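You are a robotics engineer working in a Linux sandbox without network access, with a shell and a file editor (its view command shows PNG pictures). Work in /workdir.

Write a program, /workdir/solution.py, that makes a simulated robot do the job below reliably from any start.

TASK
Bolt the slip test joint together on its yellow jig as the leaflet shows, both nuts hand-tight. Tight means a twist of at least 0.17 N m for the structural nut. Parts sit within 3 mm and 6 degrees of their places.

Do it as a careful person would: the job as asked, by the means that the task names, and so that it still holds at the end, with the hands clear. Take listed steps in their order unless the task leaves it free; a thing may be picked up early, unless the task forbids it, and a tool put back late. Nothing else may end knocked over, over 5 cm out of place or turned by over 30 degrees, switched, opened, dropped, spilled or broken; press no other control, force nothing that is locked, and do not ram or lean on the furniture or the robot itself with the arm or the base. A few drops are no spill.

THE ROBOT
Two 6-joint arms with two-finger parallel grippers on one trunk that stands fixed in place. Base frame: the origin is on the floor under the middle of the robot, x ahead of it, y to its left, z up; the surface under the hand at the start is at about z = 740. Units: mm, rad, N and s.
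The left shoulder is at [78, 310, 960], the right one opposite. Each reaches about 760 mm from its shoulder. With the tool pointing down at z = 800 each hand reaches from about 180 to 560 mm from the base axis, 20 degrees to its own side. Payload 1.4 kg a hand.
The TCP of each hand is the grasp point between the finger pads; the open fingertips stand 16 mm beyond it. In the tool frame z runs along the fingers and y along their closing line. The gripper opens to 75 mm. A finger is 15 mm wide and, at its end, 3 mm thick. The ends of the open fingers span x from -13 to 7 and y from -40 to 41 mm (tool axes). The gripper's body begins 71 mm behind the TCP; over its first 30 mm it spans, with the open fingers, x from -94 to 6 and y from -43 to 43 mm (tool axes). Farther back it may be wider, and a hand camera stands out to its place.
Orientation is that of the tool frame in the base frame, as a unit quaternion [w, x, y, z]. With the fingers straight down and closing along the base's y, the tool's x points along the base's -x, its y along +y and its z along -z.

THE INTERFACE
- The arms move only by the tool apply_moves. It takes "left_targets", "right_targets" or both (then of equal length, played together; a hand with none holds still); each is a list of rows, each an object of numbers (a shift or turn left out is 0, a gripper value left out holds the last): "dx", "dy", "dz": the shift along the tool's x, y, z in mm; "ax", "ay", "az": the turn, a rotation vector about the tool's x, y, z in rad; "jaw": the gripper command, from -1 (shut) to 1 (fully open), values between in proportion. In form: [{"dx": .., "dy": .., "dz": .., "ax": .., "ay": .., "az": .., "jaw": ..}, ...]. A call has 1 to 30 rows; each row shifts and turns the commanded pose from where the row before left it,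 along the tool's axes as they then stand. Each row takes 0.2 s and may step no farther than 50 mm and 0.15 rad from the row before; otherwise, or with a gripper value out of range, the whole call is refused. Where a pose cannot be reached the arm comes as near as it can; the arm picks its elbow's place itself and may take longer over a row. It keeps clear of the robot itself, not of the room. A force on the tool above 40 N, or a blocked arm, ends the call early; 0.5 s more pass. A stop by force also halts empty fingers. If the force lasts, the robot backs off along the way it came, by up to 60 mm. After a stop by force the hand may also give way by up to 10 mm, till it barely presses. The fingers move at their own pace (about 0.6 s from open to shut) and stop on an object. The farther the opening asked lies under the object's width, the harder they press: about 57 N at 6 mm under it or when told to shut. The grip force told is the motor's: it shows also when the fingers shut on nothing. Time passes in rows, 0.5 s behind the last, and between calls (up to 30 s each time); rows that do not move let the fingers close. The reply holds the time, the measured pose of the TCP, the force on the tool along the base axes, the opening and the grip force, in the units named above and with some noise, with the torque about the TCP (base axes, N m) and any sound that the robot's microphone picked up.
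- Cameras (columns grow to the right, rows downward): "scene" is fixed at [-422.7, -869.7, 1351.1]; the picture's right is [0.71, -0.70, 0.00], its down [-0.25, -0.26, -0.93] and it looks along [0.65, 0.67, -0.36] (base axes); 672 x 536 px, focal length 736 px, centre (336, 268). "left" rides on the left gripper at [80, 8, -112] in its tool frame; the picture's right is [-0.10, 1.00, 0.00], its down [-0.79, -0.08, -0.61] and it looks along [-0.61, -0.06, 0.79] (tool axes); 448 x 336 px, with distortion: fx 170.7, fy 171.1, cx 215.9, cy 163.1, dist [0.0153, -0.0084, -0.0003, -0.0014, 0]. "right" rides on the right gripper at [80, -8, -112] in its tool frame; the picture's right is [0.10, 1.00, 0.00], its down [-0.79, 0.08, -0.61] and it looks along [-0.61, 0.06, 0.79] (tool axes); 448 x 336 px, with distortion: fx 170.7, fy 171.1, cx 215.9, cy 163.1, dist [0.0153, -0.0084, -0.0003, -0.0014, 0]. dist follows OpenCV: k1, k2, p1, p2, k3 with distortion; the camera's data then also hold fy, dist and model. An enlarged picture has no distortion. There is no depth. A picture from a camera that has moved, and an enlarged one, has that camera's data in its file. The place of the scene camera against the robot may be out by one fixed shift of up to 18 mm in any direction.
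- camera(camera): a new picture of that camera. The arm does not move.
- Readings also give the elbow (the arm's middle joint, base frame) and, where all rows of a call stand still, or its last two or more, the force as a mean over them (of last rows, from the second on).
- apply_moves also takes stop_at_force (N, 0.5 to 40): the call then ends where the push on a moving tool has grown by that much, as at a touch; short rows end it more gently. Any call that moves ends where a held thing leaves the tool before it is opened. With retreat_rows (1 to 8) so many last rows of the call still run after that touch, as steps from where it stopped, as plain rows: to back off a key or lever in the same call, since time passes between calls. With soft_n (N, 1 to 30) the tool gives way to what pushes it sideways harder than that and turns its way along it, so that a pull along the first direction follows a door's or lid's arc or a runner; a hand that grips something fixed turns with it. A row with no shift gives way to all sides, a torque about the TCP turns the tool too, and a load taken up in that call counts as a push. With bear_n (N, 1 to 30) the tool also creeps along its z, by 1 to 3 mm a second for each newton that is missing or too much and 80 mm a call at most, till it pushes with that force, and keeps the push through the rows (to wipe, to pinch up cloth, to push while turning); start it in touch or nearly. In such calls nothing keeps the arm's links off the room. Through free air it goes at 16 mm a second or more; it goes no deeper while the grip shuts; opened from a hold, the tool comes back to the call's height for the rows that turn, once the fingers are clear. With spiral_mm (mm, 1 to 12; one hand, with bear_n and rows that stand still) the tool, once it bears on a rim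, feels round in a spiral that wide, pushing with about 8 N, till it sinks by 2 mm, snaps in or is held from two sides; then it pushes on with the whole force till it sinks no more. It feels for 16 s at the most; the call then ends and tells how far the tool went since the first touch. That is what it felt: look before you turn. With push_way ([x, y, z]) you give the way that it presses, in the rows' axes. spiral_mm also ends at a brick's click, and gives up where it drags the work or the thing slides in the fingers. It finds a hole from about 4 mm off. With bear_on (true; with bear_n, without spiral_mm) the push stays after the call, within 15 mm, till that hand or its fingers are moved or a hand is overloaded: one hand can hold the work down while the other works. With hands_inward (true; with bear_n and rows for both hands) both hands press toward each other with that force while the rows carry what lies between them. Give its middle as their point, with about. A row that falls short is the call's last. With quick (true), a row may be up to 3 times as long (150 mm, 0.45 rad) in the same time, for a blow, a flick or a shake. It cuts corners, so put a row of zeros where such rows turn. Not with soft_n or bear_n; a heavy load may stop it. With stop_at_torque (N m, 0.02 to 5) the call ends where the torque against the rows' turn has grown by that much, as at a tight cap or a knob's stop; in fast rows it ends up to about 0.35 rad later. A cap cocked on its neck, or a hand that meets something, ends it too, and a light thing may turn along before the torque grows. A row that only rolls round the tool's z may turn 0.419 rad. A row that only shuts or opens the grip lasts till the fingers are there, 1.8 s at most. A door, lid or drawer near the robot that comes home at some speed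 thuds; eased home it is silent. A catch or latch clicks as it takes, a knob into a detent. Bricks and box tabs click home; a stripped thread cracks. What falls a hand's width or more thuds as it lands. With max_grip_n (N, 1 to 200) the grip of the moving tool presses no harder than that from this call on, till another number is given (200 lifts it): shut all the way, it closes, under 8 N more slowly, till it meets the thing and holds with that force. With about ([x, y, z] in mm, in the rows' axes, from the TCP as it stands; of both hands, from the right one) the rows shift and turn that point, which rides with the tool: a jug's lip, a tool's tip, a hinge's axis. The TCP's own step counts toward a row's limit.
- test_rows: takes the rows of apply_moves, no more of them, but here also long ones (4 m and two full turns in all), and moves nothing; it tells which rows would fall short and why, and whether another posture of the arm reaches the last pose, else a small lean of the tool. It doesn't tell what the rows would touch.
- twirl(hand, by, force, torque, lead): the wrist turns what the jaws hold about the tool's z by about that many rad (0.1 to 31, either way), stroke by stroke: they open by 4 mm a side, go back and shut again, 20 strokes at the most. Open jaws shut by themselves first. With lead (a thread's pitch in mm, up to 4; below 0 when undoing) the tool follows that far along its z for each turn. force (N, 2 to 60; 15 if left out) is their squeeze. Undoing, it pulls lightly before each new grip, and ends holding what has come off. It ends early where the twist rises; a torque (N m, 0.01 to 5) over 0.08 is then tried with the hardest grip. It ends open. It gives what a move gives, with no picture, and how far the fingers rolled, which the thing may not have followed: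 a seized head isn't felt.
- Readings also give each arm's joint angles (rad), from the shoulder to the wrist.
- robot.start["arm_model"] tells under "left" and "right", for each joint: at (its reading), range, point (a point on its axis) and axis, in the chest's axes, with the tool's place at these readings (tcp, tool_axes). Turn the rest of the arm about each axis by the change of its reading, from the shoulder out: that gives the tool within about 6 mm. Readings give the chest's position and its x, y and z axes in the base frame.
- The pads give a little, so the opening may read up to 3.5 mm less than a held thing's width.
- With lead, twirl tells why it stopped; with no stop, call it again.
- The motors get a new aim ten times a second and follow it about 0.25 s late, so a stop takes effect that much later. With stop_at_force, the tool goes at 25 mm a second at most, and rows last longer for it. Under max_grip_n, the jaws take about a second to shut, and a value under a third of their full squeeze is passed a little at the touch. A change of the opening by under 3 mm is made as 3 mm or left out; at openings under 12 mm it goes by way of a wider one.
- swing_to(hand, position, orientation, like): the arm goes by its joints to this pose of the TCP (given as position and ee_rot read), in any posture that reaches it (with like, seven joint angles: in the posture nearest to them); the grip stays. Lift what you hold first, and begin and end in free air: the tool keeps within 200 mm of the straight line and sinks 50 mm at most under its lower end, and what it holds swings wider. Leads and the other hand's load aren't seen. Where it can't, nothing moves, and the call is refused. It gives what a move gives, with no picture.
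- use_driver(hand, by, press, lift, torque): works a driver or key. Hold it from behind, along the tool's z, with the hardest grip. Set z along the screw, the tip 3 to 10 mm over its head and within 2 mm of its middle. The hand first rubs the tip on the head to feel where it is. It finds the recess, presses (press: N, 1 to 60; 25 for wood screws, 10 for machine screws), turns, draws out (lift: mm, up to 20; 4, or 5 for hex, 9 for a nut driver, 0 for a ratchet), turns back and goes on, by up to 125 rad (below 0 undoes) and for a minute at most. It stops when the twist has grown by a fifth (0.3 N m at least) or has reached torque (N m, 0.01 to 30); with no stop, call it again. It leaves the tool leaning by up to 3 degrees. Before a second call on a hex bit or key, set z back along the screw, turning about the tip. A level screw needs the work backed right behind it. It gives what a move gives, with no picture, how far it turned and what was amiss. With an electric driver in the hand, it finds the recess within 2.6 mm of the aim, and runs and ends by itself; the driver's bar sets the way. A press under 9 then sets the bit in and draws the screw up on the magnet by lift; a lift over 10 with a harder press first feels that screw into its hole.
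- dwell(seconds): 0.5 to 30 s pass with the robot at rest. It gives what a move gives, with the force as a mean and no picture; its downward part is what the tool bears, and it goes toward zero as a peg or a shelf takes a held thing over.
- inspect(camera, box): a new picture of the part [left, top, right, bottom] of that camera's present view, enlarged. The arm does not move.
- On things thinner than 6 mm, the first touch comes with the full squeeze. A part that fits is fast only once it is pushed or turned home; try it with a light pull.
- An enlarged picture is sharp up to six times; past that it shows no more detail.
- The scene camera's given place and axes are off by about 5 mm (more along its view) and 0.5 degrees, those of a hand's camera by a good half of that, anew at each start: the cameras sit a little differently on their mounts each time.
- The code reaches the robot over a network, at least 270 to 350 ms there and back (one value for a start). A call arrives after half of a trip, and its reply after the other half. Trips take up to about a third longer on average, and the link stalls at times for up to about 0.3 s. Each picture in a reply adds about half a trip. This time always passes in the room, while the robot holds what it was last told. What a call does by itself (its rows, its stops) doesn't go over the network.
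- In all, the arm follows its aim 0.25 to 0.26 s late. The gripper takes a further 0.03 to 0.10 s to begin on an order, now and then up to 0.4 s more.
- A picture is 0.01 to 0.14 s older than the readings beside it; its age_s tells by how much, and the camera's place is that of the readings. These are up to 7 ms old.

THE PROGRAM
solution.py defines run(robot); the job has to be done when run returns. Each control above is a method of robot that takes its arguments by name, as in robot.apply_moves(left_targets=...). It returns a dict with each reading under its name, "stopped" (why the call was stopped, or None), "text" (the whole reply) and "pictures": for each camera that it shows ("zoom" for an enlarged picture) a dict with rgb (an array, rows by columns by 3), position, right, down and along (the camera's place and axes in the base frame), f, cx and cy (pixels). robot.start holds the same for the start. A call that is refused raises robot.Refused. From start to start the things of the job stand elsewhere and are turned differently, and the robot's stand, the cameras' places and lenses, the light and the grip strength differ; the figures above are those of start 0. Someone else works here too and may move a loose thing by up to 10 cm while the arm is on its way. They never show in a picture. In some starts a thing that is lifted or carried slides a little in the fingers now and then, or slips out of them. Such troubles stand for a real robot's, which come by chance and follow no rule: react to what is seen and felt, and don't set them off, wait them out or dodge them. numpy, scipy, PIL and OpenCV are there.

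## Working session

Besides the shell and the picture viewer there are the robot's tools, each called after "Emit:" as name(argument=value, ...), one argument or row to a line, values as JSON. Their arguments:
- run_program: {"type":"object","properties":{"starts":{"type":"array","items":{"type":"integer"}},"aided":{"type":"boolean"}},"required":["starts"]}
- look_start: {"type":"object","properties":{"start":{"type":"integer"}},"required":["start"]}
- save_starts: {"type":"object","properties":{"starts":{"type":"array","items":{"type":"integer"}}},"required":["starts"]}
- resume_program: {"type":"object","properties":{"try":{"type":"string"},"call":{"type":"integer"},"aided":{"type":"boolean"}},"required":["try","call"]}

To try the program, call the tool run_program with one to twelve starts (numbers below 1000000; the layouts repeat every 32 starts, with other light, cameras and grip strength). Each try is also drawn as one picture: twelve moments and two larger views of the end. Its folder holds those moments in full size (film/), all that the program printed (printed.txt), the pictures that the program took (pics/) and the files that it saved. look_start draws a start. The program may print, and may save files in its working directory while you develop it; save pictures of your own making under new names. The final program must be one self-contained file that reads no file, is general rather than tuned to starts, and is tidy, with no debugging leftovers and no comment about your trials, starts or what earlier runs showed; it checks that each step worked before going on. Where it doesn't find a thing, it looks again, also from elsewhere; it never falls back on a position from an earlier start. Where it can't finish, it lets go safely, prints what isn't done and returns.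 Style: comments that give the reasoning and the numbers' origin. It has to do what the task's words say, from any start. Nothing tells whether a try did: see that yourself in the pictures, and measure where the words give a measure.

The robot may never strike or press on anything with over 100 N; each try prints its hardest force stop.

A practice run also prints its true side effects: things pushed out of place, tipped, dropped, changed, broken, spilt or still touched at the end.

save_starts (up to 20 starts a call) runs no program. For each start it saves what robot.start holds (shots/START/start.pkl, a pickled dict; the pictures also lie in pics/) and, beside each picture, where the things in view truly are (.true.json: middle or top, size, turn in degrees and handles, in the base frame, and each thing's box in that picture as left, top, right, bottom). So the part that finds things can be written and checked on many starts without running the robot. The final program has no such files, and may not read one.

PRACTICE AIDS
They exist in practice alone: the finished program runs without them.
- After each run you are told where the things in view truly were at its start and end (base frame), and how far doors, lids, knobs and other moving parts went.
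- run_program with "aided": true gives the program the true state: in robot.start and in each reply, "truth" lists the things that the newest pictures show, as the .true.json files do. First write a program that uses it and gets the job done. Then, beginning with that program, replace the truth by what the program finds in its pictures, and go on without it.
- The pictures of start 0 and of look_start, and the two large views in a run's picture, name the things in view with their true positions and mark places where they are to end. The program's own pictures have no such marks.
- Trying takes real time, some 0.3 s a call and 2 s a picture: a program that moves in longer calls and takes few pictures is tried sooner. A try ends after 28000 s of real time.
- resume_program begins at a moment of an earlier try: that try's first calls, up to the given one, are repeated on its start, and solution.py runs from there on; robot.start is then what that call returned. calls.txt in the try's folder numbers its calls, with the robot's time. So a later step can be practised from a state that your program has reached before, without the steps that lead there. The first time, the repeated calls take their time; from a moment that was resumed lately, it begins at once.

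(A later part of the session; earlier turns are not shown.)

```bash
cd /workdir; ls; wc -l src/*.py *.py
```

```text
__pycache__
cal.py
dev.py
err.pkl
lib0.py
meas.py
mont.py
pics
runs
shots
solution.py
src
start0
t1.py
t2.py
t3.py
v
  231 src/a_geom.py
   74 src/b_parts.py
  228 src/c_vision.py
   24 cal.py
   17 dev.py
   82 lib0.py
    8 meas.py
   13 mont.py
   38 solution.py
   33 t1.py
   13 t2.py
   21 t3.py
  782 total
```

```bash
cd /workdir; cat src/a_geom.py src/b_parts.py
```

```text
import cv2
import numpy as np
from scipy.spatial import ConvexHull
from scipy.spatial.transform import Rotation

# ---------------------------------------------------------------------------
# Rigid motions. A pose is a 4 x 4 matrix, lengths are mm, angles rad.
# ---------------------------------------------------------------------------

DEG = np.pi / 180
UP = np.array([0.0, 0.0, 1.0])


def unit(v):
    v = np.asarray(v, float)
    return v / np.maximum(np.linalg.norm(v, axis=-1, keepdims=True), 1e-9)


def rotation(vector):
    return Rotation.from_rotvec(vector).as_matrix()


def rotvec(matrix):
    return Rotation.from_matrix(matrix[:3, :3]).as_rotvec()


def pose(place=(0, 0, 0), turn=None):
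    """The pose at a place; the turn is a matrix, or an angle about the vertical."""
    T = np.eye(4)
    T[:3, 3] = place
    if turn is not None:
        T[:3, :3] = turn if np.ndim(turn) else rotation(UP * turn)
    return T


def inverse(T):
    return pose(-T[:3, :3].T @ T[:3, 3], T[:3, :3].T)


def apply(T, points):
    return np.asarray(points, float) @ T[:3, :3].T + T[:3, 3]


def shifted(T, shift):
    return pose(T[:3, 3] + shift, T[:3, :3])


def twist(step, pivot):
    """The motion that turns by step[3:] about the pivot and then shifts by step[:3]."""
    R = rotation(step[3:])
    return pose(pivot + step[:3] - R @ pivot, R)


def untwist(T, pivot):
    return np.r_[apply(T, pivot) - pivot, rotvec(T)]


def yaw_of(T):
    return np.arctan2(T[1, 0] - T[0, 1], T[0, 0] + T[1, 1])


def lean_of(T):
    return np.arccos(np.clip(T[2, 2], -1, 1))


def wrap(angle, period=2 * np.pi):
    return (angle + period / 2) % period - period / 2


def spread(*sigmas):
    """A covariance from three shifts (mm) and three turns (degrees)."""
    return np.diag((np.array(sigmas, float) * [1, 1, 1, DEG, DEG, DEG]) ** 2 + 1e-12)


# ---------------------------------------------------------------------------
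# Shapes: edges to look for in pictures, and convex solids that hide them.
# ---------------------------------------------------------------------------

def rectangle(length, width, x=0.0, y=0.0):
    return np.array([(1, 1), (-1, 1), (-1, -1), (1, -1)]) * [length / 2, width / 2] + [x, y]


def polygon(sides, across_flats, x=0.0, y=0.0):
    """A regular polygon with a corner on the x axis."""
    angle = np.arange(sides) * 2 * np.pi / sides
    radius = across_flats / 2 / np.cos(np.pi / sides)
    return np.c_[np.cos(angle), np.sin(angle)] * radius + [x, y]


def upright(outline, low, high):
    return np.vstack([np.c_[outline, np.full(len(outline), z)] for z in (low, high)])


def faces_of(corners):
    """The planes (n, d) of a convex body: n . p + d < 0 inside."""
    return np.unique(ConvexHull(corners).equations.round(6), axis=0)


class Shape:
    """Edge samples and solids in a thing's own frame.

    An edge sample is a row of: point, tangent, the normals of the two faces that meet
    there, the radius of its rounding, and its length. A rod's flank has no faces; its
    first normal is zero and its second one holds +1 or -1 for the side.
    """

    def __init__(self, step=1.0):
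        self.step = step
        self.edges = np.zeros((0, 14))
        self.solids = []

    def add_edges(self, points, tangent, first, second, rounding, length):
        columns = [np.broadcast_to(v, points.shape) for v in (points, tangent, first, second)]
        columns.append(np.broadcast_to([rounding, length], (len(points), 2)))
        self.edges = np.vstack([self.edges, np.hstack(columns)])

    def line(self, a, b, first, second, rounding=0.0):
        a, b = np.array(a, float), np.array(b, float)
        length = np.linalg.norm(b - a)
        count = max(1, int(length / self.step))
        points = a + np.outer((np.arange(count) + 0.5) / count, b - a)
        if np.any(first):
            first, second = unit(first), unit(second)
            points -= rounding * (first + second) / (1 + first @ second)
        self.add_edges(points, unit(b - a), first, second, rounding, length / count)

    def circle(self, x, y, z, diameter, first, second):
        """A level circle; the two faces' normals are given as (outward, upward)."""
        count = int(np.pi * diameter / self.step)
        angle = np.arange(count) * 2 * np.pi / count
        out = np.c_[np.cos(angle), np.sin(angle), 0 * angle]
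        normals = [unit(out * n[0] + UP * n[1]) for n in (first, second)]
        self.add_edges(out * diameter / 2 + [x, y, z], np.cross(UP, out), *normals, 0.0,
                       np.pi * diameter / count)

    def rim(self, outline, z, first, second, rounding=0.0):
        """A level polygon; the normals as for a circle."""
        for a, b in zip(outline, np.roll(outline, -1, 0)):
            out = unit([b[1] - a[1], a[0] - b[0], 0])
            self.line([*a, z], [*b, z], out * first[0] + UP * first[1],
                      out * second[0] + UP * second[1], rounding)

    def posts(self, outline, low, high, rounding=0.0, sign=1):
        """The upright edges of a prism, or with sign -1 of a hole."""
        sides = np.roll(outline, -1, 0) - outline
        out = sign * unit(np.c_[sides[:, 1], -sides[:, 0], 0 * sides[:, 0]])
        for i, corner in enumerate(outline):
            self.line([*corner, low], [*corner, high], out[i - 1], out[i], rounding)

    def solid(self, corners, holes=(), skin=0.25):
        """A body that hides what is behind it. It is shrunk so as not to hide its own edges."""
        thinner = np.array([0, 0, 0, skin])
        self.solids.append((np.array(corners, float), faces_of(corners) + thinner,
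                            [faces_of(hole) - thinner for hole in holes]))

    def prism(self, outline, low, high, rounding=0.0, holes=()):
        self.rim(outline, high, (1, 0), (0, 1), rounding)
        self.rim(outline, low, (1, 0), (0, -1), rounding)
        self.posts(outline, low + rounding, high - rounding, rounding)
        self.solid(upright(outline, low, high), holes, 0.25 + 0.5 * rounding)

    def ridge(self, points, faces, rounding):
        """A chain of edges; faces gives for each of them a third point on either face."""
        for a, b, (c, d) in zip(points, points[1:], faces):
            normals = [np.cross(b - a, own - a) for own in (c, d)]
            normals = [-n * np.sign(n @ (other - a)) for n, other in zip(normals, (d, c))]
            self.line(a, b, *normals, rounding)

    def flanks(self, x, y, diameter, low, high):
        for side in (1, -1):
            self.line([x, y, low], [x, y, high], np.zeros(3), np.full(3, side), diameter / 2)

    def rod(self, x, y, diameter, low, high, holes=()):
        self.circle(x, y, high, diameter, (1, 0), (0, 1))
        self.circle(x, y, low, diameter, (1, 0), (0, -1))
        self.flanks(x, y, diameter, low, high)
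        self.solid(upright(polygon(16, diameter * 0.98, x, y), low, high), holes)

    def bore(self, x, y, diameter, low, high):
        """Adds a hole's rims, and returns the hole for the solid that has it."""
        self.circle(x, y, high, diameter, (-1, 0), (0, 1))
        self.circle(x, y, low, diameter, (-1, 0), (0, -1))
        return upright(polygon(16, diameter, x, y), low - 1, high + 1)

    def outline(self, eye):
        """The edge samples that face an eye: indices, points, and their outward directions."""
        P, T, A, B = (self.edges[:, i:i + 3] for i in (0, 3, 6, 9))
        rounding = self.edges[:, 12:13]
        sight = eye - P
        first, second = (A * sight).sum(1) > 0, (B * sight).sum(1) > 0
        flank = ~A.any(1)
        across = np.cross(T, sight)
        distance = np.linalg.norm(across, axis=1, keepdims=True) + 1e-9
        across /= distance
        side = np.where(flank, B[:, 0], np.sign((across * (A + B)).sum(1)))[:, None]
        # A rounded edge shows where the line of sight grazes it, or else at its middle.
        sine = np.minimum(rounding / distance, 0.9)
        grazing = side * across * np.sqrt(1 - sine ** 2) + np.cross(across, T) * sine
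        crease = (first & second & ~flank)[:, None]
        points = P + rounding * np.where(crease, unit(A + B), grazing)
        index = np.flatnonzero(first | second | flank)
        return index, points[index], np.where(crease, 0, side * across)[index]

    def hides(self, eye, points):
        """Which of the points lie behind or in this shape, seen from the eye."""
        rays = points - eye
        lengths = np.linalg.norm(rays, axis=1)
        hidden = np.zeros(len(points), bool)
        for corners, faces, holes in self.solids:
            middle = corners.mean(0)
            radius = np.linalg.norm(corners - middle, axis=1).max() + 4
            along = np.clip(rays @ (middle - eye) / lengths, 0, lengths)
            near = np.linalg.norm(eye + rays * (along / lengths)[:, None] - middle, axis=1) < radius
            near = np.flatnonzero(near & ~hidden)
            if len(near):
                enter, leave = pierce(faces, eye, rays[near])
                hit = enter < leave
                for hole in holes:
                    first, last = pierce(hole, eye, rays[near])
                    hit &= (first > enter) | (last < leave)
                hidden[near] = hit
        return hidden


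def pierce(faces, eye, rays):
    """The stretch of each ray, from 0 to 1, that runs inside a convex body."""
    slope = rays @ faces[:, :3].T
    slope[np.abs(slope) < 1e-9] = 1e-9
    meet = -(faces[:, :3] @ eye + faces[:, 3]) / slope
    return (np.maximum(np.where(slope < 0, meet, -np.inf).max(1), 0),
            np.minimum(np.where(slope > 0, meet, np.inf).min(1), 1))

# ---------------------------------------------------------------------------
# The parts. Sizes are those of the M16 set as measured in enlarged pictures.
# Each part's origin is the middle of its underside; long sides run along y.
# ---------------------------------------------------------------------------

def jig_shape():
    shape = Shape()
    shape.prism(rectangle(100, 260), 2, 15, 1.2)
    for side in (1, -1):
        outer, mouth, seat = (polygon(6, size, 0, 30 * side) for size in (36.4, 28, 25.1))
        shape.prism(outer, 15, 23.2, holes=[upright(polygon(6, 26, 0, 30 * side), 14, 24)])
        shape.rim(mouth, 23.2, (-1, 0.8), (0, 1))
        shape.rim(seat, 21.4, (-1, 0), (-1, 0.8))
        shape.rim(seat, 15, (-1, 0), (0, -1))
        shape.prism(rectangle(67.2, 17, 0, 107 * side), 15, 35)
        for x in (29.6, -29.6):
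            foot, ridge = rectangle(8, 17, x, 107 * side), rectangle(4, 17, x, 107 * side)
            shape.posts(foot, 35, 40.5)
            shape.rim(ridge, 42.8, (1, 0.5), (0, 1))
            shape.solid(np.vstack([upright(foot, 35, 40.5), upright(ridge, 35, 42.8)]))
    return shape


def bolt_shape(af=24.,hh=10.,d=16.,ch=1.5,tipd=13.,rnd=.5,L=56.):
    shape = Shape(0.5)
    shape.prism(polygon(6, af), 0, hh, rnd)
    shape.flanks(0, 0, d, hh, L-ch)
    shape.circle(0, 0, hh, d, (1, 0), (0, -1))
    shape.circle(0, 0, L-ch, d, (1, 0), (1, 1))
    shape.circle(0, 0, L, tipd, (1, 1), (0, 1))
    shape.solid(np.vstack([upright(polygon(16, d*.98), hh, L-ch), upright(polygon(16, tipd*.98), hh, L)]))
    return shape


def washer_shape(od=30.,bore=17.,h=4.):
    shape = Shape(0.5)
    shape.rod(0, 0, od, 0, h, [shape.bore(0, 0, bore, 0, h)])
    return shape


def nut_shape(af=24.,h=13.,bore=16.,rnd=.5):
    shape = Shape(0.5)
    shape.prism(polygon(6, af), 0, h, rnd, [shape.bore(0, 0, bore, 0, h)])
    return shape


def cover_shape(W=50.,L=116.,h=6.,bore=18.6,at=30.):
    shape = Shape(0.7)
    shape.prism(rectangle(W, L), 0, h, 0, [shape.bore(0, y, bore, 0, h) for y in (at, -at)])
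    return shape


def pull_shape(W=50.,L=120.,h=10.,bore=18.6,at=32.):
    shape = Shape(0.7)
    shape.prism(rectangle(W, L), 0, h, 0, [shape.bore(0, at, bore, 0, h)])
    return shape


def rack_shape(h=8.,rnd=1.,at=36.,rw=10.,rl=280.):
    shape = Shape(1.5)
    shape.prism(rectangle(300, 170), 0, h, rnd)
    for y in (at, -at):
        shape.prism(rectangle(rl, rw, 0, y), h, 18)
    return shape


def tray_shape(h=8.,rnd=1.,d=23.):
    shape = Shape(1.0)
    shape.prism(rectangle(220, 190), 0, h, rnd)
    for x in (-90,-20):
        for y in (0,70):
            shape.rod(x, y, d, h, 18)
    return shape
```

```bash
cd /workdir; cat src/c_vision.py dev.py lib0.py
```

```text
# ---------------------------------------------------------------------------
# Pictures, and fitting shapes to their edges.
# ---------------------------------------------------------------------------

BINS = 8  # edge directions that are told apart in the coarse search


class View:
    """A picture without distortion, with its camera's pose as the arm reads it."""

    def __init__(self, picture):
        axes = np.column_stack([picture[key] for key in ("right", "down", "along")])
        self.camera = pose(picture["position"], Rotation.from_matrix(axes).as_matrix())
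        self.focal = np.array([picture["f"], picture.get("fy", picture["f"])], float)
        self.centre = np.array([picture["cx"], picture["cy"]], float) - 0.5
        rgb = np.ascontiguousarray(picture["rgb"], np.uint8)
        self.size = np.array(rgb.shape[1::-1])
        valid = np.ones(rgb.shape[:2], np.uint8)
        if "dist" in picture:
            K = np.array([[self.focal[0], 0, self.centre[0]], [0, self.focal[1], self.centre[1]], [0, 0, 1]])
            maps = cv2.initUndistortRectifyMap(K, np.array(picture["dist"], float), None, K,
                                               tuple(map(int, self.size)), cv2.CV_32FC1)
            rgb = cv2.remap(rgb, *maps, cv2.INTER_CUBIC, borderMode=cv2.BORDER_REPLICATE)
            valid = cv2.remap(valid, *maps, cv2.INTER_NEAREST)
        else:
            # An enlarged picture is padded with black where the box has other proportions.
            valid[~rgb.any((1, 2))] = 0
            valid[:, ~rgb.any((0, 2))] = 0
        self.valid = cv2.erode(valid, np.ones((9, 9), np.uint8), borderValue=0) > 0
        self.rgb = rgb
        # The power lifts the faint edges on black parts toward those on bright ones.
        tone = cv2.GaussianBlur(255 * (rgb.astype(np.float32) / 255 + 0.03) ** 0.7, (0, 0), 0.7)
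        self.slopes = [cv2.Scharr(tone, cv2.CV_32F, *order, scale=1 / 32) for order in ((1, 0), (0, 1))]
        steep = np.sqrt((self.slopes[0] ** 2 + self.slopes[1] ** 2).mean(2))
        # Most of a picture is flat, so its gentler slopes tell the grain.
        self.faint = 0.7 + 2.2 * np.percentile(steep[self.valid], 35)
        self.gaps = None

    def pixels(self, points):
        """Pixel places and depths of points in the base frame."""
        local = (points - self.camera[:3, 3]) @ self.camera[:3, :3]
        depth = np.maximum(local[..., 2:], 1e-3)
        return local[..., :2] / depth * self.focal + self.centre, local[..., 2]

    def rays(self, pixels):
        flat = (np.asarray(pixels, float) - self.centre) / self.focal
        return np.concatenate([flat, np.ones(flat.shape[:-1] + (1,))], -1) @ self.camera[:3, :3].T

    def cells(self, pixels):
        """Row and column of the nearest pixel, and whether that is a part of the picture."""
        column = np.clip(pixels[..., 0] + 0.5, 0, self.size[0] - 1).astype(int)
        row = np.clip(pixels[..., 1] + 0.5, 0, self.size[1] - 1).astype(int)
        return row, column, self.valid[row, column]

    def edge_gaps(self):
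        """For each direction and pixel, how far off the next edge of that direction is."""
        if self.gaps is None:
            gx, gy = self.slopes
            xx, yy, xy = (gx * gx).mean(2), (gy * gy).mean(2), (gx * gy).mean(2)
            angle = 0.5 * np.arctan2(2 * xy, xx - yy)
            steep = np.sqrt(xx + yy)
            dx, dy = (np.int16(30 * steep * part) for part in (np.cos(angle), np.sin(angle)))
            edges = (cv2.Canny(dx, dy, 30 * self.faint, 60 * self.faint, L2gradient=True) > 0) & self.valid
            self.gaps = np.array([
                cv2.distanceTransform(np.uint8(~(edges & (np.abs(wrap(angle - k * np.pi / BINS, np.pi)) < 0.36))),
                                      cv2.DIST_L2, 3) for k in range(BINS)])
        return self.gaps

    def edges_across(self, pixels, normals, reach):
        """Places (px along each normal) and strengths of the edges within reach of some pixels."""
        steps = np.arange(-np.ceil(reach) - 1, np.ceil(reach) + 1.1, 0.5)
        tangents = normals[:, ::-1] * [-1, 1]
        gx = gy = 0
        for aside in (-1.0, 1.0):
            where = np.float32((pixels + aside * tangents)[:, None] + steps[:, None] * normals[:, None])
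            gx, gy = (total + cv2.remap(slope, where, None, cv2.INTER_CUBIC, borderMode=cv2.BORDER_REPLICATE) / 2
                      for total, slope in zip((gx, gy), self.slopes))
        across = ((gx * normals[:, :1, None] + gy * normals[:, 1:, None]) ** 2).mean(2)
        steep = np.sqrt(across)
        before, here, after = steep[:, :-2], steep[:, 1:-1], steep[:, 2:]
        peak = (here > before) & (here >= after)
        places = steps[1:-1] + peak * 0.25 * (before - after) / np.minimum(before - 2 * here + after, -1e-6)
        aligned = (across / ((gx ** 2 + gy ** 2).mean(2) + 1e-6))[:, 1:-1]
        return places, peak * here * aligned ** 4


class Contour:
    """Those edge samples of some placed shapes that a view can see, a few pixels apart."""

    def __init__(self, view, bodies, cover=(), limit=700):
        self.view = view
        eye = view.camera[:3, 3]
        parts = []
        for number, (shape, T) in enumerate(bodies):
            index, points, outward = shape.outline(apply(inverse(T), eye))
            along = shape.edges[index, 3:6] * shape.edges[index, 13:]
            parts.append(np.c_[apply(T, points), along @ T[:3, :3].T, outward @ T[:3, :3].T,
                               np.full(len(index), number)])
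        rows = np.vstack(parts)
        pixels, depth = view.pixels(rows[:, :3])
        inside = view.cells(pixels)[2] & (depth > 15)
        rows, pixels = rows[inside], pixels[inside]
        lengths = np.linalg.norm(view.pixels(rows[:, :3] + rows[:, 3:6])[0] - pixels, axis=1)
        spacing = max(2.5, lengths.sum() / limit)
        chosen = np.diff(np.cumsum(np.minimum(lengths / spacing, 1)) // 1, prepend=0) > 0
        rows = rows[chosen]
        for shape, T in list(cover) + list(bodies):
            back = inverse(T)
            rows = rows[~shape.hides(apply(back, eye), apply(back, rows[:, :3]))]
        self.points, self.along, self.outward, self.owner = rows[:, :3], rows[:, 3:6], rows[:, 6:9], rows[:, 9]
        pixels = view.pixels(self.points)[0]
        self.normals = unit(view.pixels(self.points + self.along)[0] - pixels)[:, ::-1] * [1, -1]

    def __len__(self):
        return len(self.points)

    def coarse_scores(self, turns, shifts, blur):
        """For many trial motions, how many samples then lie within about blur px of a fitting edge."""
        gaps = self.view.edge_gaps()
        points = self.points @ turns.transpose(0, 2, 1) + shifts[:, None]
        pixels = self.view.pixels(points)[0]
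        along = self.view.pixels(points + self.along @ turns.transpose(0, 2, 1))[0] - pixels
        direction = np.round(np.arctan2(-along[..., 0], along[..., 1]) * BINS / np.pi).astype(int) % BINS
        row, column, valid = self.view.cells(pixels)
        return np.where(valid, np.exp(-0.5 * (gaps[direction, row, column] / blur) ** 2), 0.25).sum(1)

    def pull(self, motion, pivot, blur):
        """How each sample's pixel moves with the pose, how far off its edge is, and the trust in that."""
        view = self.view
        points = apply(motion, self.points)
        pixels, depth = view.pixels(points)
        places, strength = view.edges_across(pixels, self.normals, 2.5 * blur + 0.5)
        near = np.exp(-0.5 * (places / blur) ** 2)
        clear = strength ** 2 / (strength ** 2 + view.faint ** 2)
        share = near * clear * np.sqrt(strength)
        best = (np.arange(len(places)), share.argmax(1))
        # Beside a far stronger edge, a weak one is mostly the halo that sharpening leaves.
        trust = (near * clear)[best] * np.minimum(1, 3 * strength[best] / (strength.max(1) + 1e-6))
        flat = (pixels - view.centre) / view.focal
        scaled = self.normals * view.focal
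        by_shift = (np.c_[scaled, -(scaled * flat).sum(1)] / depth[:, None]) @ view.camera[:3, :3].T
        return np.c_[by_shift, np.cross(points - pivot, by_shift)], places[best], trust * view.cells(pixels)[2]


class Fit:
    """The motion that lays shapes on their edges, its covariance, and how well they then fit."""

    def __init__(self, motion, covariance, trust, owner):
        self.motion, self.covariance = motion, covariance
        self.trust, self.owner = trust, owner
        self.count = len(trust)
        self.quality = trust.mean() if self.count >= 8 else 0.0

    def quality_of(self, number):
        mine = self.trust[self.owner == number]
        return mine.mean() if len(mine) >= 8 else None


def moved(bodies, motion):
    return [(shape, motion @ T) for shape, T in bodies]


def hunt(views, bodies, cover, pivot, prior, tries=500):
    """A few promising motions within the prior, by random search that narrows round the best."""
    random = np.random.default_rng(0)
    contours = [c for c in (Contour(view, bodies, cover, 260) for view in views) if len(c)]
    if not contours:
        return []
    root = np.linalg.cholesky(prior)
    J = np.vstack([c.pull(np.eye(4), pivot, 0.5)[0] for c in contours]) @ root
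    scatter = np.sqrt((J ** 2).sum(1).mean())
    if scatter < 1.5:
        return []
    count = sum(map(len, contours))
    # Directions that hardly show in the pictures may be searched in longer steps.
    values, vectors = np.linalg.eigh(J.T @ J / len(J))
    trials = random.normal(size=(3 * tries, 6)) * 1.3
    for blur in np.geomspace(max(scatter / 3, 1.5), 1.2, 5):
        steps = trials @ root.T
        turns = rotation(steps[:, 3:])
        shifts = pivot + steps[:, :3] - turns @ pivot
        score = sum(c.coarse_scores(turns, shifts, blur) for c in contours) / count
        score -= 0.004 * (trials ** 2).sum(1)
        best = []
        for i in np.argsort(-score)[:120]:
            if all(np.sqrt((((trials[i] - b) @ vectors) ** 2) @ values) > blur for b in best):
                best.append(trials[i])
                if len(best) == 8:
                    break
        stride = np.minimum(0.5 * blur / np.sqrt(np.maximum(values, 1e-9)), 0.6)
        children = np.repeat(best, tries // len(best), 0)
        trials = np.vstack([best, children + random.normal(size=children.shape) * stride @ vectors.T])
    return [twist(root @ b, pivot) for b in best[:3]]


def settle(views, bodies, cover, pivot, prior, motion, blurs):
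    """Gauss-Newton on the distances to the nearest edges, within an ever narrower band."""
    stiffness = np.linalg.inv(prior)
    information, trust, owner = stiffness, np.zeros(0), np.zeros(0)
    for band in blurs:
        contours = [c for c in (Contour(view, moved(bodies, motion), cover) for view in views) if len(c)]
        if not contours:
            break
        extra = np.eye(4)
        for blur in band:
            centre = apply(extra @ motion, pivot)
            J, off, trust = map(np.concatenate, zip(*(c.pull(extra, centre, blur) for c in contours)))
            # Neighbouring samples err together, so each counts as if good to 1.5 px only.
            weight = trust / max(1.5, blur) ** 2
            information = J.T @ (J * weight[:, None]) + stiffness
            step = np.linalg.solve(information, J.T @ (weight * off) - stiffness @ untwist(extra @ motion, pivot))
            extra = twist(step, centre) @ extra
        motion = extra @ motion
        owner = np.concatenate([c.owner for c in contours])
    return Fit(motion, np.linalg.inv(information), trust, owner)


def fit(views, bodies, cover, pivot, prior):
    """Moves the bodies together, about the pivot and within the prior, onto their edges."""
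    def merit(result):
        step = untwist(result.motion, pivot)
        return result.quality - 0.004 * step @ np.linalg.solve(prior, step)

    starts = [np.eye(4)] + hunt(views, bodies, cover, pivot, prior)
    rough = max((settle(views, bodies, cover, pivot, prior, motion, [(3, 2.5, 2, 1.5, 1.2)]) for motion in starts),
                key=merit)
    return settle(views, bodies, cover, pivot, prior, rough.motion, [(1.5, 1.2, 1.0, 1.0)])
import json,glob,pickle,os,sys,time
from PIL import Image
for _f in sorted(glob.glob('/workdir/src/[a-e]_*.py')): exec(compile(open(_f).read(),_f,'exec'))
np.set_printoptions(suppress=True,linewidth=200,precision=2)
def load(path):
    p=json.load(open(path[:-4]+'.json'));p['rgb']=np.array(Image.open(path).convert('RGB'));return p
def draw(view,bodies,cover=(),s=2,col=(255,0,255),img=None,limit=1500):
    if img is None: img=cv2.resize(view.rgb,None,fx=s,fy=s,interpolation=cv2.INTER_CUBIC)
    c=Contour(view,bodies,cover,limit)
    if len(c):
        for u in view.pixels(c.points)[0]: cv2.circle(img,(int(((u[0]+.5)*s-.5)*16),int(((u[1]+.5)*s-.5)*16)),10,col,-1,cv2.LINE_AA,4)
    return img
def sheet(imgs,cols,out='v/a.png'):
    h=max(i.shape[0] for i in imgs);w=max(i.shape[1] for i in imgs);rows=(len(imgs)+cols-1)//cols
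    M=np.zeros((h*rows,w*cols,3),np.uint8)
    for k,i in enumerate(imgs): M[k//cols*h:k//cols*h+i.shape[0],k%cols*w:k%cols*w+i.shape[1]]=i
    Image.fromarray(M).save('/workdir/'+out)
import numpy as np, pickle, time
from scipy.spatial.transform import Rotation as Rot
def q2R(q): return Rot.from_quat([q[1],q[2],q[3],q[0]]).as_matrix()
def R2q(R):
    x,y,z,w=Rot.from_matrix(R).as_quat(); return [float(w),float(x),float(y),float(z)]
def rv(v): return Rot.from_rotvec(v).as_matrix()
DOWN=np.diag([-1.,1.,-1.])
def tool_R(az,tilt,roll=0.):
    return rv([0,0,az])@rv([0,-tilt,0])@DOWN@rv([0,0,roll])
class Kin:
    def __init__(s,start,hand):
        m=start['arm_model'][hand]; I=[0,1,3,4,5,6]
        s.at=np.array(m['at'])[I]; s.axis=np.array(m['axis'])[I]; s.axis/=np.linalg.norm(s.axis,axis=1)[:,None]
        c=np.array(start['chest position'])
        s.point=np.array(m['point'])[I]+c; s.range=np.array(m['range'])[I]
        s.tcp=np.array(m['tcp'])+c; s.R=Rot.from_matrix(np.array(m['tool_axes']).T).as_matrix()
    def fk(s,q,jac=False):
        R=np.eye(3);t=np.zeros(3);A=[];P=[]
        for a,p,d in zip(s.axis,s.point,np.array(q)-s.at):
            A.append(R@a);P.append(R@p+t)
            r=rv(a*d); t=t+R@(p-r@p); R=R@r
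        p=R@s.tcp+t; Rt=R@s.R
        if not jac: return p,Rt
        A=np.array(A);P=np.array(P)
        return p,Rt,np.vstack([np.cross(A,p-P).T,A.T]),P
    def ik(s,p,R,q0=None):
        q=np.array(s.at if q0 is None else q0,float)
        for i in range(100):
            pp,RR,J,_=s.fk(q,True)
            e=np.r_[p-pp,200*Rot.from_matrix(R@RR.T).as_rotvec()]
            if np.linalg.norm(e)<.02:break
            J=J.copy();J[3:]*=200
            dq=J.T@np.linalg.solve(J@J.T+25*np.eye(6),e)
            dq*=min(1,.3/np.abs(dq).max())
            q=np.clip(q+dq,s.range[:,0],s.range[:,1]); q[2]=max(q[2],.26)
        return q,np.linalg.norm(e)
LOG=[]
def log(tag,r):
    LOG.append((tag,r))
def savelog():
    pickle.dump(LOG,open('log.pkl','wb'))
class Arm:
    def __init__(s,robot,hand):
        s.robot=robot;s.hand=hand;s.k=Kin(robot.start,hand)
        s.read(robot.start); s.cp=s.p.copy(); s.cR=s.R.copy()
    def read(s,r):
        h=s.hand
        s.p=np.array(r[h+'_position']);s.R=q2R(r[h+'_ee_rot']);s.q=np.array(r[h+'_joint angles'])[[0,1,3,4,5,6]]
        s.F=np.array(r[h+'_contact_force']);s.w=r[h+'_gripper_width'];s.T=np.array(r[h+'_torque'])
    def rows(s,p,R,step=30,astep=.12,hold=0):
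        d=p-s.cp; a=Rot.from_matrix(s.cR.T@R).as_rotvec()
        n=int(max(1,np.ceil(np.linalg.norm(d)/step),np.ceil(np.linalg.norm(a)/astep)))
        rows=[];Rc=s.cR
        for i in range(n):
            t=Rc.T@d/n
            rows.append(dict(dx=t[0],dy=t[1],dz=t[2],ax=a[0]/n,ay=a[1]/n,az=a[2]/n)); Rc=Rc@rv(a/n)
        return [{k:float(v) for k,v in r.items()} for r in rows]+[dict(dx=0.)]*hold
    def go(s,p,R=None,step=30,astep=.12,hold=0,jaw=None,**kw):
        p=np.array(p,float);R=s.cR if R is None else R
        rows=[dict(r) for r in s.rows(p,R,step,astep,hold)]
        if jaw is not None: rows[0]['jaw']=jaw
        t=time.time()
        r=s.robot.apply_moves(**{s.hand+'_targets':rows},**kw)
        s.cp=p;s.cR=R;s.read(r)
        print(s.hand,'t%.1f'%r['time_s'],'cmd',p.round(1),'err',(s.p-p).round(1),'rot',np.degrees(Rot.from_matrix(s.R@R.T).as_rotvec()).round(1),'F',s.F,'T',s.T,'w',s.w,r['stopped'],list(r.get('pictures',{})),'%.1fs'%(time.time()-t))
        log('move',dict(r,cp=p,cR=R,hand=s.hand))
        return r
    def az(s,p): return np.arctan2(p[1]-s.k.point[0][1],p[0]-s.k.point[0][0])
    def pic(s,tag,box=None,cam=None):
        t=time.time()
        cam=cam or s.hand
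        r=s.robot.camera(camera=cam) if box is None else s.robot.inspect(camera=cam,box=list(box))
        log(tag,r); print('pic',tag,'%.1fs'%(time.time()-t))
        return r
def proj(pic,P):
    d=np.atleast_2d(P)-pic['position']
    c=np.stack([d@pic['right'],d@pic['down'],d@pic['along']],1)
    return c[:,:2]/c[:,2:]*[pic['f'],pic.get('fy',pic['f'])]+[pic['cx'],pic['cy']]
def zoom_at(robot,tag,cam,pic,P,half):
    u=proj(pic,P)[0]; H,W=pic['rgb'].shape[:2]
    box=[u[0]-half,u[1]-half*H/W,u[0]+half,u[1]+half*H/W]
    r=robot.inspect(camera=cam,box=[float(b) for b in box]); log(tag,r); return r
```

```bash
cd /workdir; cat t1.py t3.py solution.py cal.py mont.py; ls runs runs/006_start4 runs/006_start4/pics | head -60; ls shots/0 shots/0/pics
```

```text
from cal import *
def finger_shape(w=75.,xf=6.5,xf1=6.5,xf2=6.5,b0=-3.,b1=-14.,b2=-32.,t0=3.,t1=7.,t2=20.,z1=-6.,rnd=1.):
    shape=Shape(.5)
    for side in(1,-1):
        L=[np.array([[f,side*w/2,z],[f,side*(w/2+t),z],[b,side*(w/2+t),z],[b,side*w/2,z]]) for z,f,b,t in[(16,xf,b0,t0),(z1,xf1,b1,t1),(-35,xf2,b2,t2)]]
        L=np.array(L)
        for k in range(4):
            shape.ridge(L[:,k],[(L[i,k-1],L[i,(k+1)%4]) for i in range(2)],rnd)
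            shape.ridge(L[0,[k-1,k]],[(L[1,k],L[0,(k+1)%4])],rnd)
        for i in range(2): shape.solid(np.vstack(L[i:i+2]),skin=.25+rnd/2)
    return shape
def tool_of(v,hand):
    s=1 if hand=='left' else -1
    ax=np.array([[-.10*s,1,0],[-.79,-.08*s,-.61],[-.61,-.06*s,.79]]).T
    return v.camera@inverse(pose([80,8*s,-112],Rotation.from_matrix(ax).as_matrix()))
if __name__=='__main__':
    items=[]
    S=finger_shape()
    for s in(4,13):
        P=f'runs/006_start{s}/pics/'
        N=sorted(os.path.basename(f)[:3] for f in glob.glob(P+'*zoom.png'))
        print(N)
        for hand,ns in(('right',N[5:10]),('left',N[16:21])):
            v0=View(load(P+ns[0]+'_zoom.png'));T=tool_of(v0,hand)
            for n in ns:
                if n in(ns[1],ns[2]):continue
                v=View(load(P+n+'_zoom.png'))
                pr=spread(3,3,3,.3,.3,.3) if n==ns[0] else spread(10,10,10,1.5,1.5,1.5)
                r=fit([v],[(S,T)],[],T[:3,3],pr)
                print(s,n,round(r.quality,2),r.count,T[:3,:3].T@untwist(r.motion,T[:3,3])[:3])
                items.append([v,r.motion@T,[]])
    par=tune(finger_shape,items,'xf1 xf2 b0 b1 b2 t0 t1 t2 z1 rnd'.split(),steps=(1.,.5,.25),prior=spread(3,3,3,.3,.3,.3))
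    sheet([draw(v,[(finger_shape(**par),T)],s=672/v.size[0]) for v,T,_ in [items[i] for i in(0,2,3,5)]],2)
from dev import *
import lib0
from t1 import tool_of
J=jig_shape()
out=[]
for s,jy in((4,0),(13,0),(1,50)):
    st=pickle.load(open(f'shots/{s}/start.pkl','rb'))
    for hand in('right','left'):
        K=lib0.Kin(st,hand)
        v=View(st['pictures'][hand]);mount=inverse(pose(st[hand+'_position'],lib0.q2R(st[hand+'_ee_rot'])))@v.camera
        q=None
        for f in sorted(glob.glob(f'runs/006_start{s}/pics/*_{hand}.png')):
            v=View(load(f));T=pose([550,jy,740]);tool=v.camera@inverse(mount)
            r=fit([v],[(J,T)],[],tool[:3,3],spread(8,8,8,2.5,2.5,2.5))
            q,e=K.ik(tool[:3,3],tool[:3,:3],q)
            E=untwist(inverse(r.motion),tool[:3,3])
            Jq=K.fk(q,True)[2]
            sd=np.sqrt(np.diag(r.covariance))
            print(s,hand[0],f[-13:-10] if hand=='right' else f[-12:-9],'%.2f %3d'%(r.quality,r.count),q.round(1),(E/[1,1,1,DEG,DEG,DEG]).round(1),'dq',(np.linalg.solve(Jq,E)/DEG).round(1))
            out.append(dict(s=s,hand=hand,q=q,E=E,cov=r.covariance,quality=r.quality,tool=tool,f=f))
pickle.dump(out,open('err.pkl','wb'))
import sys; sys.path.insert(0,'/workdir')
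from lib0 import *
def run(robot):
    R=Arm(robot,'right');L=Arm(robot,'left')
    T=robot.start['truth']
    jy=[t for t in T if t['name']=='slip joint jig'][0]['centre'][1]
    s=robot.start['pictures']['scene']
    home={'left':[270,450,1000],'right':[270,-450,1000]}
    L.go(home['left'],DOWN)
    for A,sg in((R,-1),(L,1)):
        A.go([380,sg*200+jy,960],tool_R(0,0))
        A.pic('survey')
        for (x,dy,z,ps,t) in [(430,sg*80,960,0,0),(430,sg*30,900,0,5),(500,sg*30,870,0,20),(550,0,860,0,35),(550,0,860,0,50),(550,0,860,45,50),(550,0,860,0,50),(550,0,860,-45,50),(550,0,860,0,50),(550,0,860,0,35),(520,sg*20,860,-sg*55,35),(490,sg*20,860,-sg*55,15),(470,sg*20,860,0,10),(470,sg*30,860,sg*60,0),(490,sg*30,860,sg*105,-20)]:
            p=np.array([x,jy+dy,z],float)
            Rt=tool_R(A.az(p)+np.radians(ps),np.radians(t))
            q,e=A.k.ik(p,Rt,A.q)
            if e>.5: print('unreach',p,ps,t);continue
            A.go(p,Rt,hold=1,step=40,astep=.14)
            r=A.pic('cal')
            if t in(35,-20,5):
                pic=r['pictures'][A.hand]
                u=proj(pic,[550,jy,760])[0]
                u=np.clip(u,[60,45],[388,291])
                A.pic('calz',[u[0]-60,u[1]-45,u[0]+60,u[1]+45])
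        A.go([420,jy+sg*100,930],tool_R(0,0.2),hold=1)
        A.pic('f75',[150,110,300,222.5]);A.pic('f75a',[150,125,225,181.25]);A.pic('f75b',[225,125,300,181.25])
        zoom_at(robot,'fs','scene',s,A.p+[0,0,40],90)
        zoom_at(robot,'fs2','scene',s,A.p,45)
        A.go(A.cp,hold=4,jaw=-.3)
        A.pic('f26',[180,125,255,181.25])
        A.go(A.cp,hold=4,jaw=-1)
        A.pic('f0',[180,125,255,181.25])
        A.go(home[A.hand],DOWN,jaw=1)
    # each hand looks at the other's fingers
    R.go([400,-20,930],tool_R(0,0),hold=1)
    L.go([400,90,900],tool_R(-np.pi/2,.3),hold=1)
    r=L.pic('o');zoom_at(robot,'oz','left',r['pictures']['left'],R.p+[0,0,0],40);zoom_at(robot,'oz2','left',r['pictures']['left'],R.p+[-20,0,50],110)
    savelog()
from dev import *
import inspect as _i
def tune(make,items,names,steps=(.6,.3,.15),prior=spread(5,5,5,1,1,1),fixed={}):
    par={k:p.default for k,p in _i.signature(make).parameters.items()};par.update(fixed)
    def ev(par,upd=False):
        S=make(**par);q=0
        for it in items:
            v,T,cover=it
            r=settle([v],[(S,T)],cover,T[:3,3],prior,np.eye(4),[(1.5,1.2,1.,.8)])
            q+=r.quality
            if upd: it[1]=r.motion@T
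        return q/len(items)
    for st in steps:
        best=ev(par,True);best=ev(par)
        for n in names:
            for sg in(1,-1):
                imp=False
                while True:
                    p=dict(par);p[n]+=sg*st;q=ev(p)
                    if q>best+1e-4: best=q;par=p;imp=True
                    else:break
                if imp: ev(par,True);best=ev(par);break
        print(st,round(best,4),{n:round(par[n],2) for n in names},flush=True)
    return par
import sys
from PIL import Image
def mont(files,out,cols,scale=1.0):
    ims=[Image.open(f).convert('RGB') for f in files]
    w=max(i.width for i in ims);h=max(i.height for i in ims)
    w=int(w*scale);h=int(h*scale)
    rows=(len(ims)+cols-1)//cols
    M=Image.new('RGB',(w*cols,h*rows))
    for k,i in enumerate(ims):
        M.paste(i.resize((int(i.width*scale),int(i.height*scale)),Image.LANCZOS),((k%cols)*w,(k//cols)*h))
    M.save(out)
if __name__=='__main__':
    mont(sys.argv[4:],sys.argv[1],int(sys.argv[2]),float(sys.argv[3]))
runs:
003_start1
004_start1
005_start0
005_start23
006_start1
006_start13
006_start4

runs/006_start4:
calls.txt
film
film.png
pics
printed.txt
solution.py

runs/006_start4/pics:
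000_left.json
000_left.png
000_right.json
000_right.png
000_scene.json
000_scene.png
004_right.json
004_right.png
006_right.json
006_right.png
007_zoom.json
007_zoom.png
010_right.json
010_right.png
012_right.json
012_right.png
013_zoom.json
013_zoom.png
015_right.json
015_right.png
018_right.json
018_right.png
020_right.json
020_right.png
023_right.json
023_right.png
025_right.json
025_right.png
027_right.json
027_right.png
029_zoom.json
029_zoom.png
031_right.json
031_right.png
032_zoom.json
032_zoom.png
035_right.json
035_right.png
037_right.json
037_right.png
040_right.json
040_right.png
shots/0:
pics
start.pkl

shots/0/pics:
000_left.json
000_left.png
000_left.true.json
000_right.json
000_right.png
000_right.true.json
000_scene.json
000_scene.png
000_scene.true.json
```

View /workdir/start0/pics/000_scene.png

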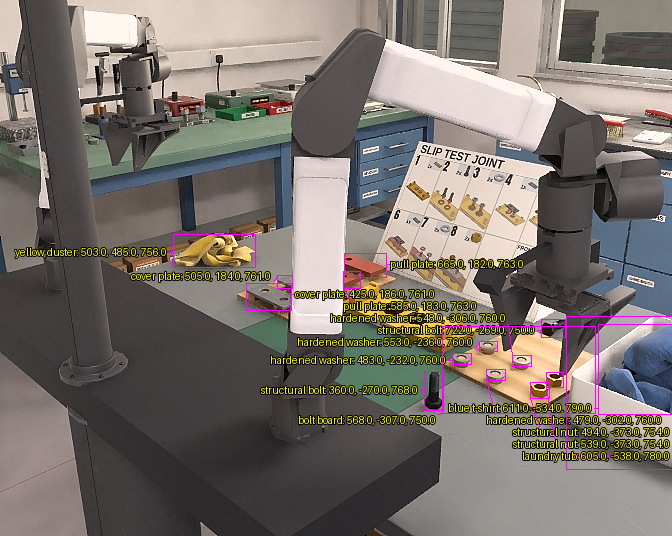

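```bash
cd /workdir; P=runs/006_start4/pics; ls $P | grep png | tr '\n' ' '; python mont.py v/a.png 3 0.9 $P/046_zoom.png $P/047_zoom.png $P/048_zoom.png $P/049_zoom.png $P/050_zoom.png $P/052_zoom.png 2>&1 | tail -1
```

```text
000_left.png 000_right.png 000_scene.png 004_right.png 006_right.png 007_zoom.png 010_right.png 012_right.png 013_zoom.png 015_right.png 018_right.png 020_right.png 023_right.png 025_right.png 027_right.png 029_zoom.png 031_right.png 032_zoom.png 035_right.png 037_right.png 040_right.png 042_right.png 043_zoom.png 046_zoom.png 047_zoom.png 048_zoom.png 049_zoom.png 050_zoom.png 052_zoom.png 055_zoom.png 059_left.png 062_left.png 063_zoom.png 065_left.png 067_left.png 068_zoom.png 071_left.png 073_left.png 076_left.png 078_left.png 081_left.png 083_left.png 084_zoom.png 087_left.png 088_zoom.png 090_left.png 093_left.png 095_left.png 098_left.png 099_zoom.png 101_zoom.png 102_zoom.png 104_zoom.png 105_zoom.png 106_zoom.png 108_zoom.png 111_zoom.png 116_left.png 117_zoom.png 
```

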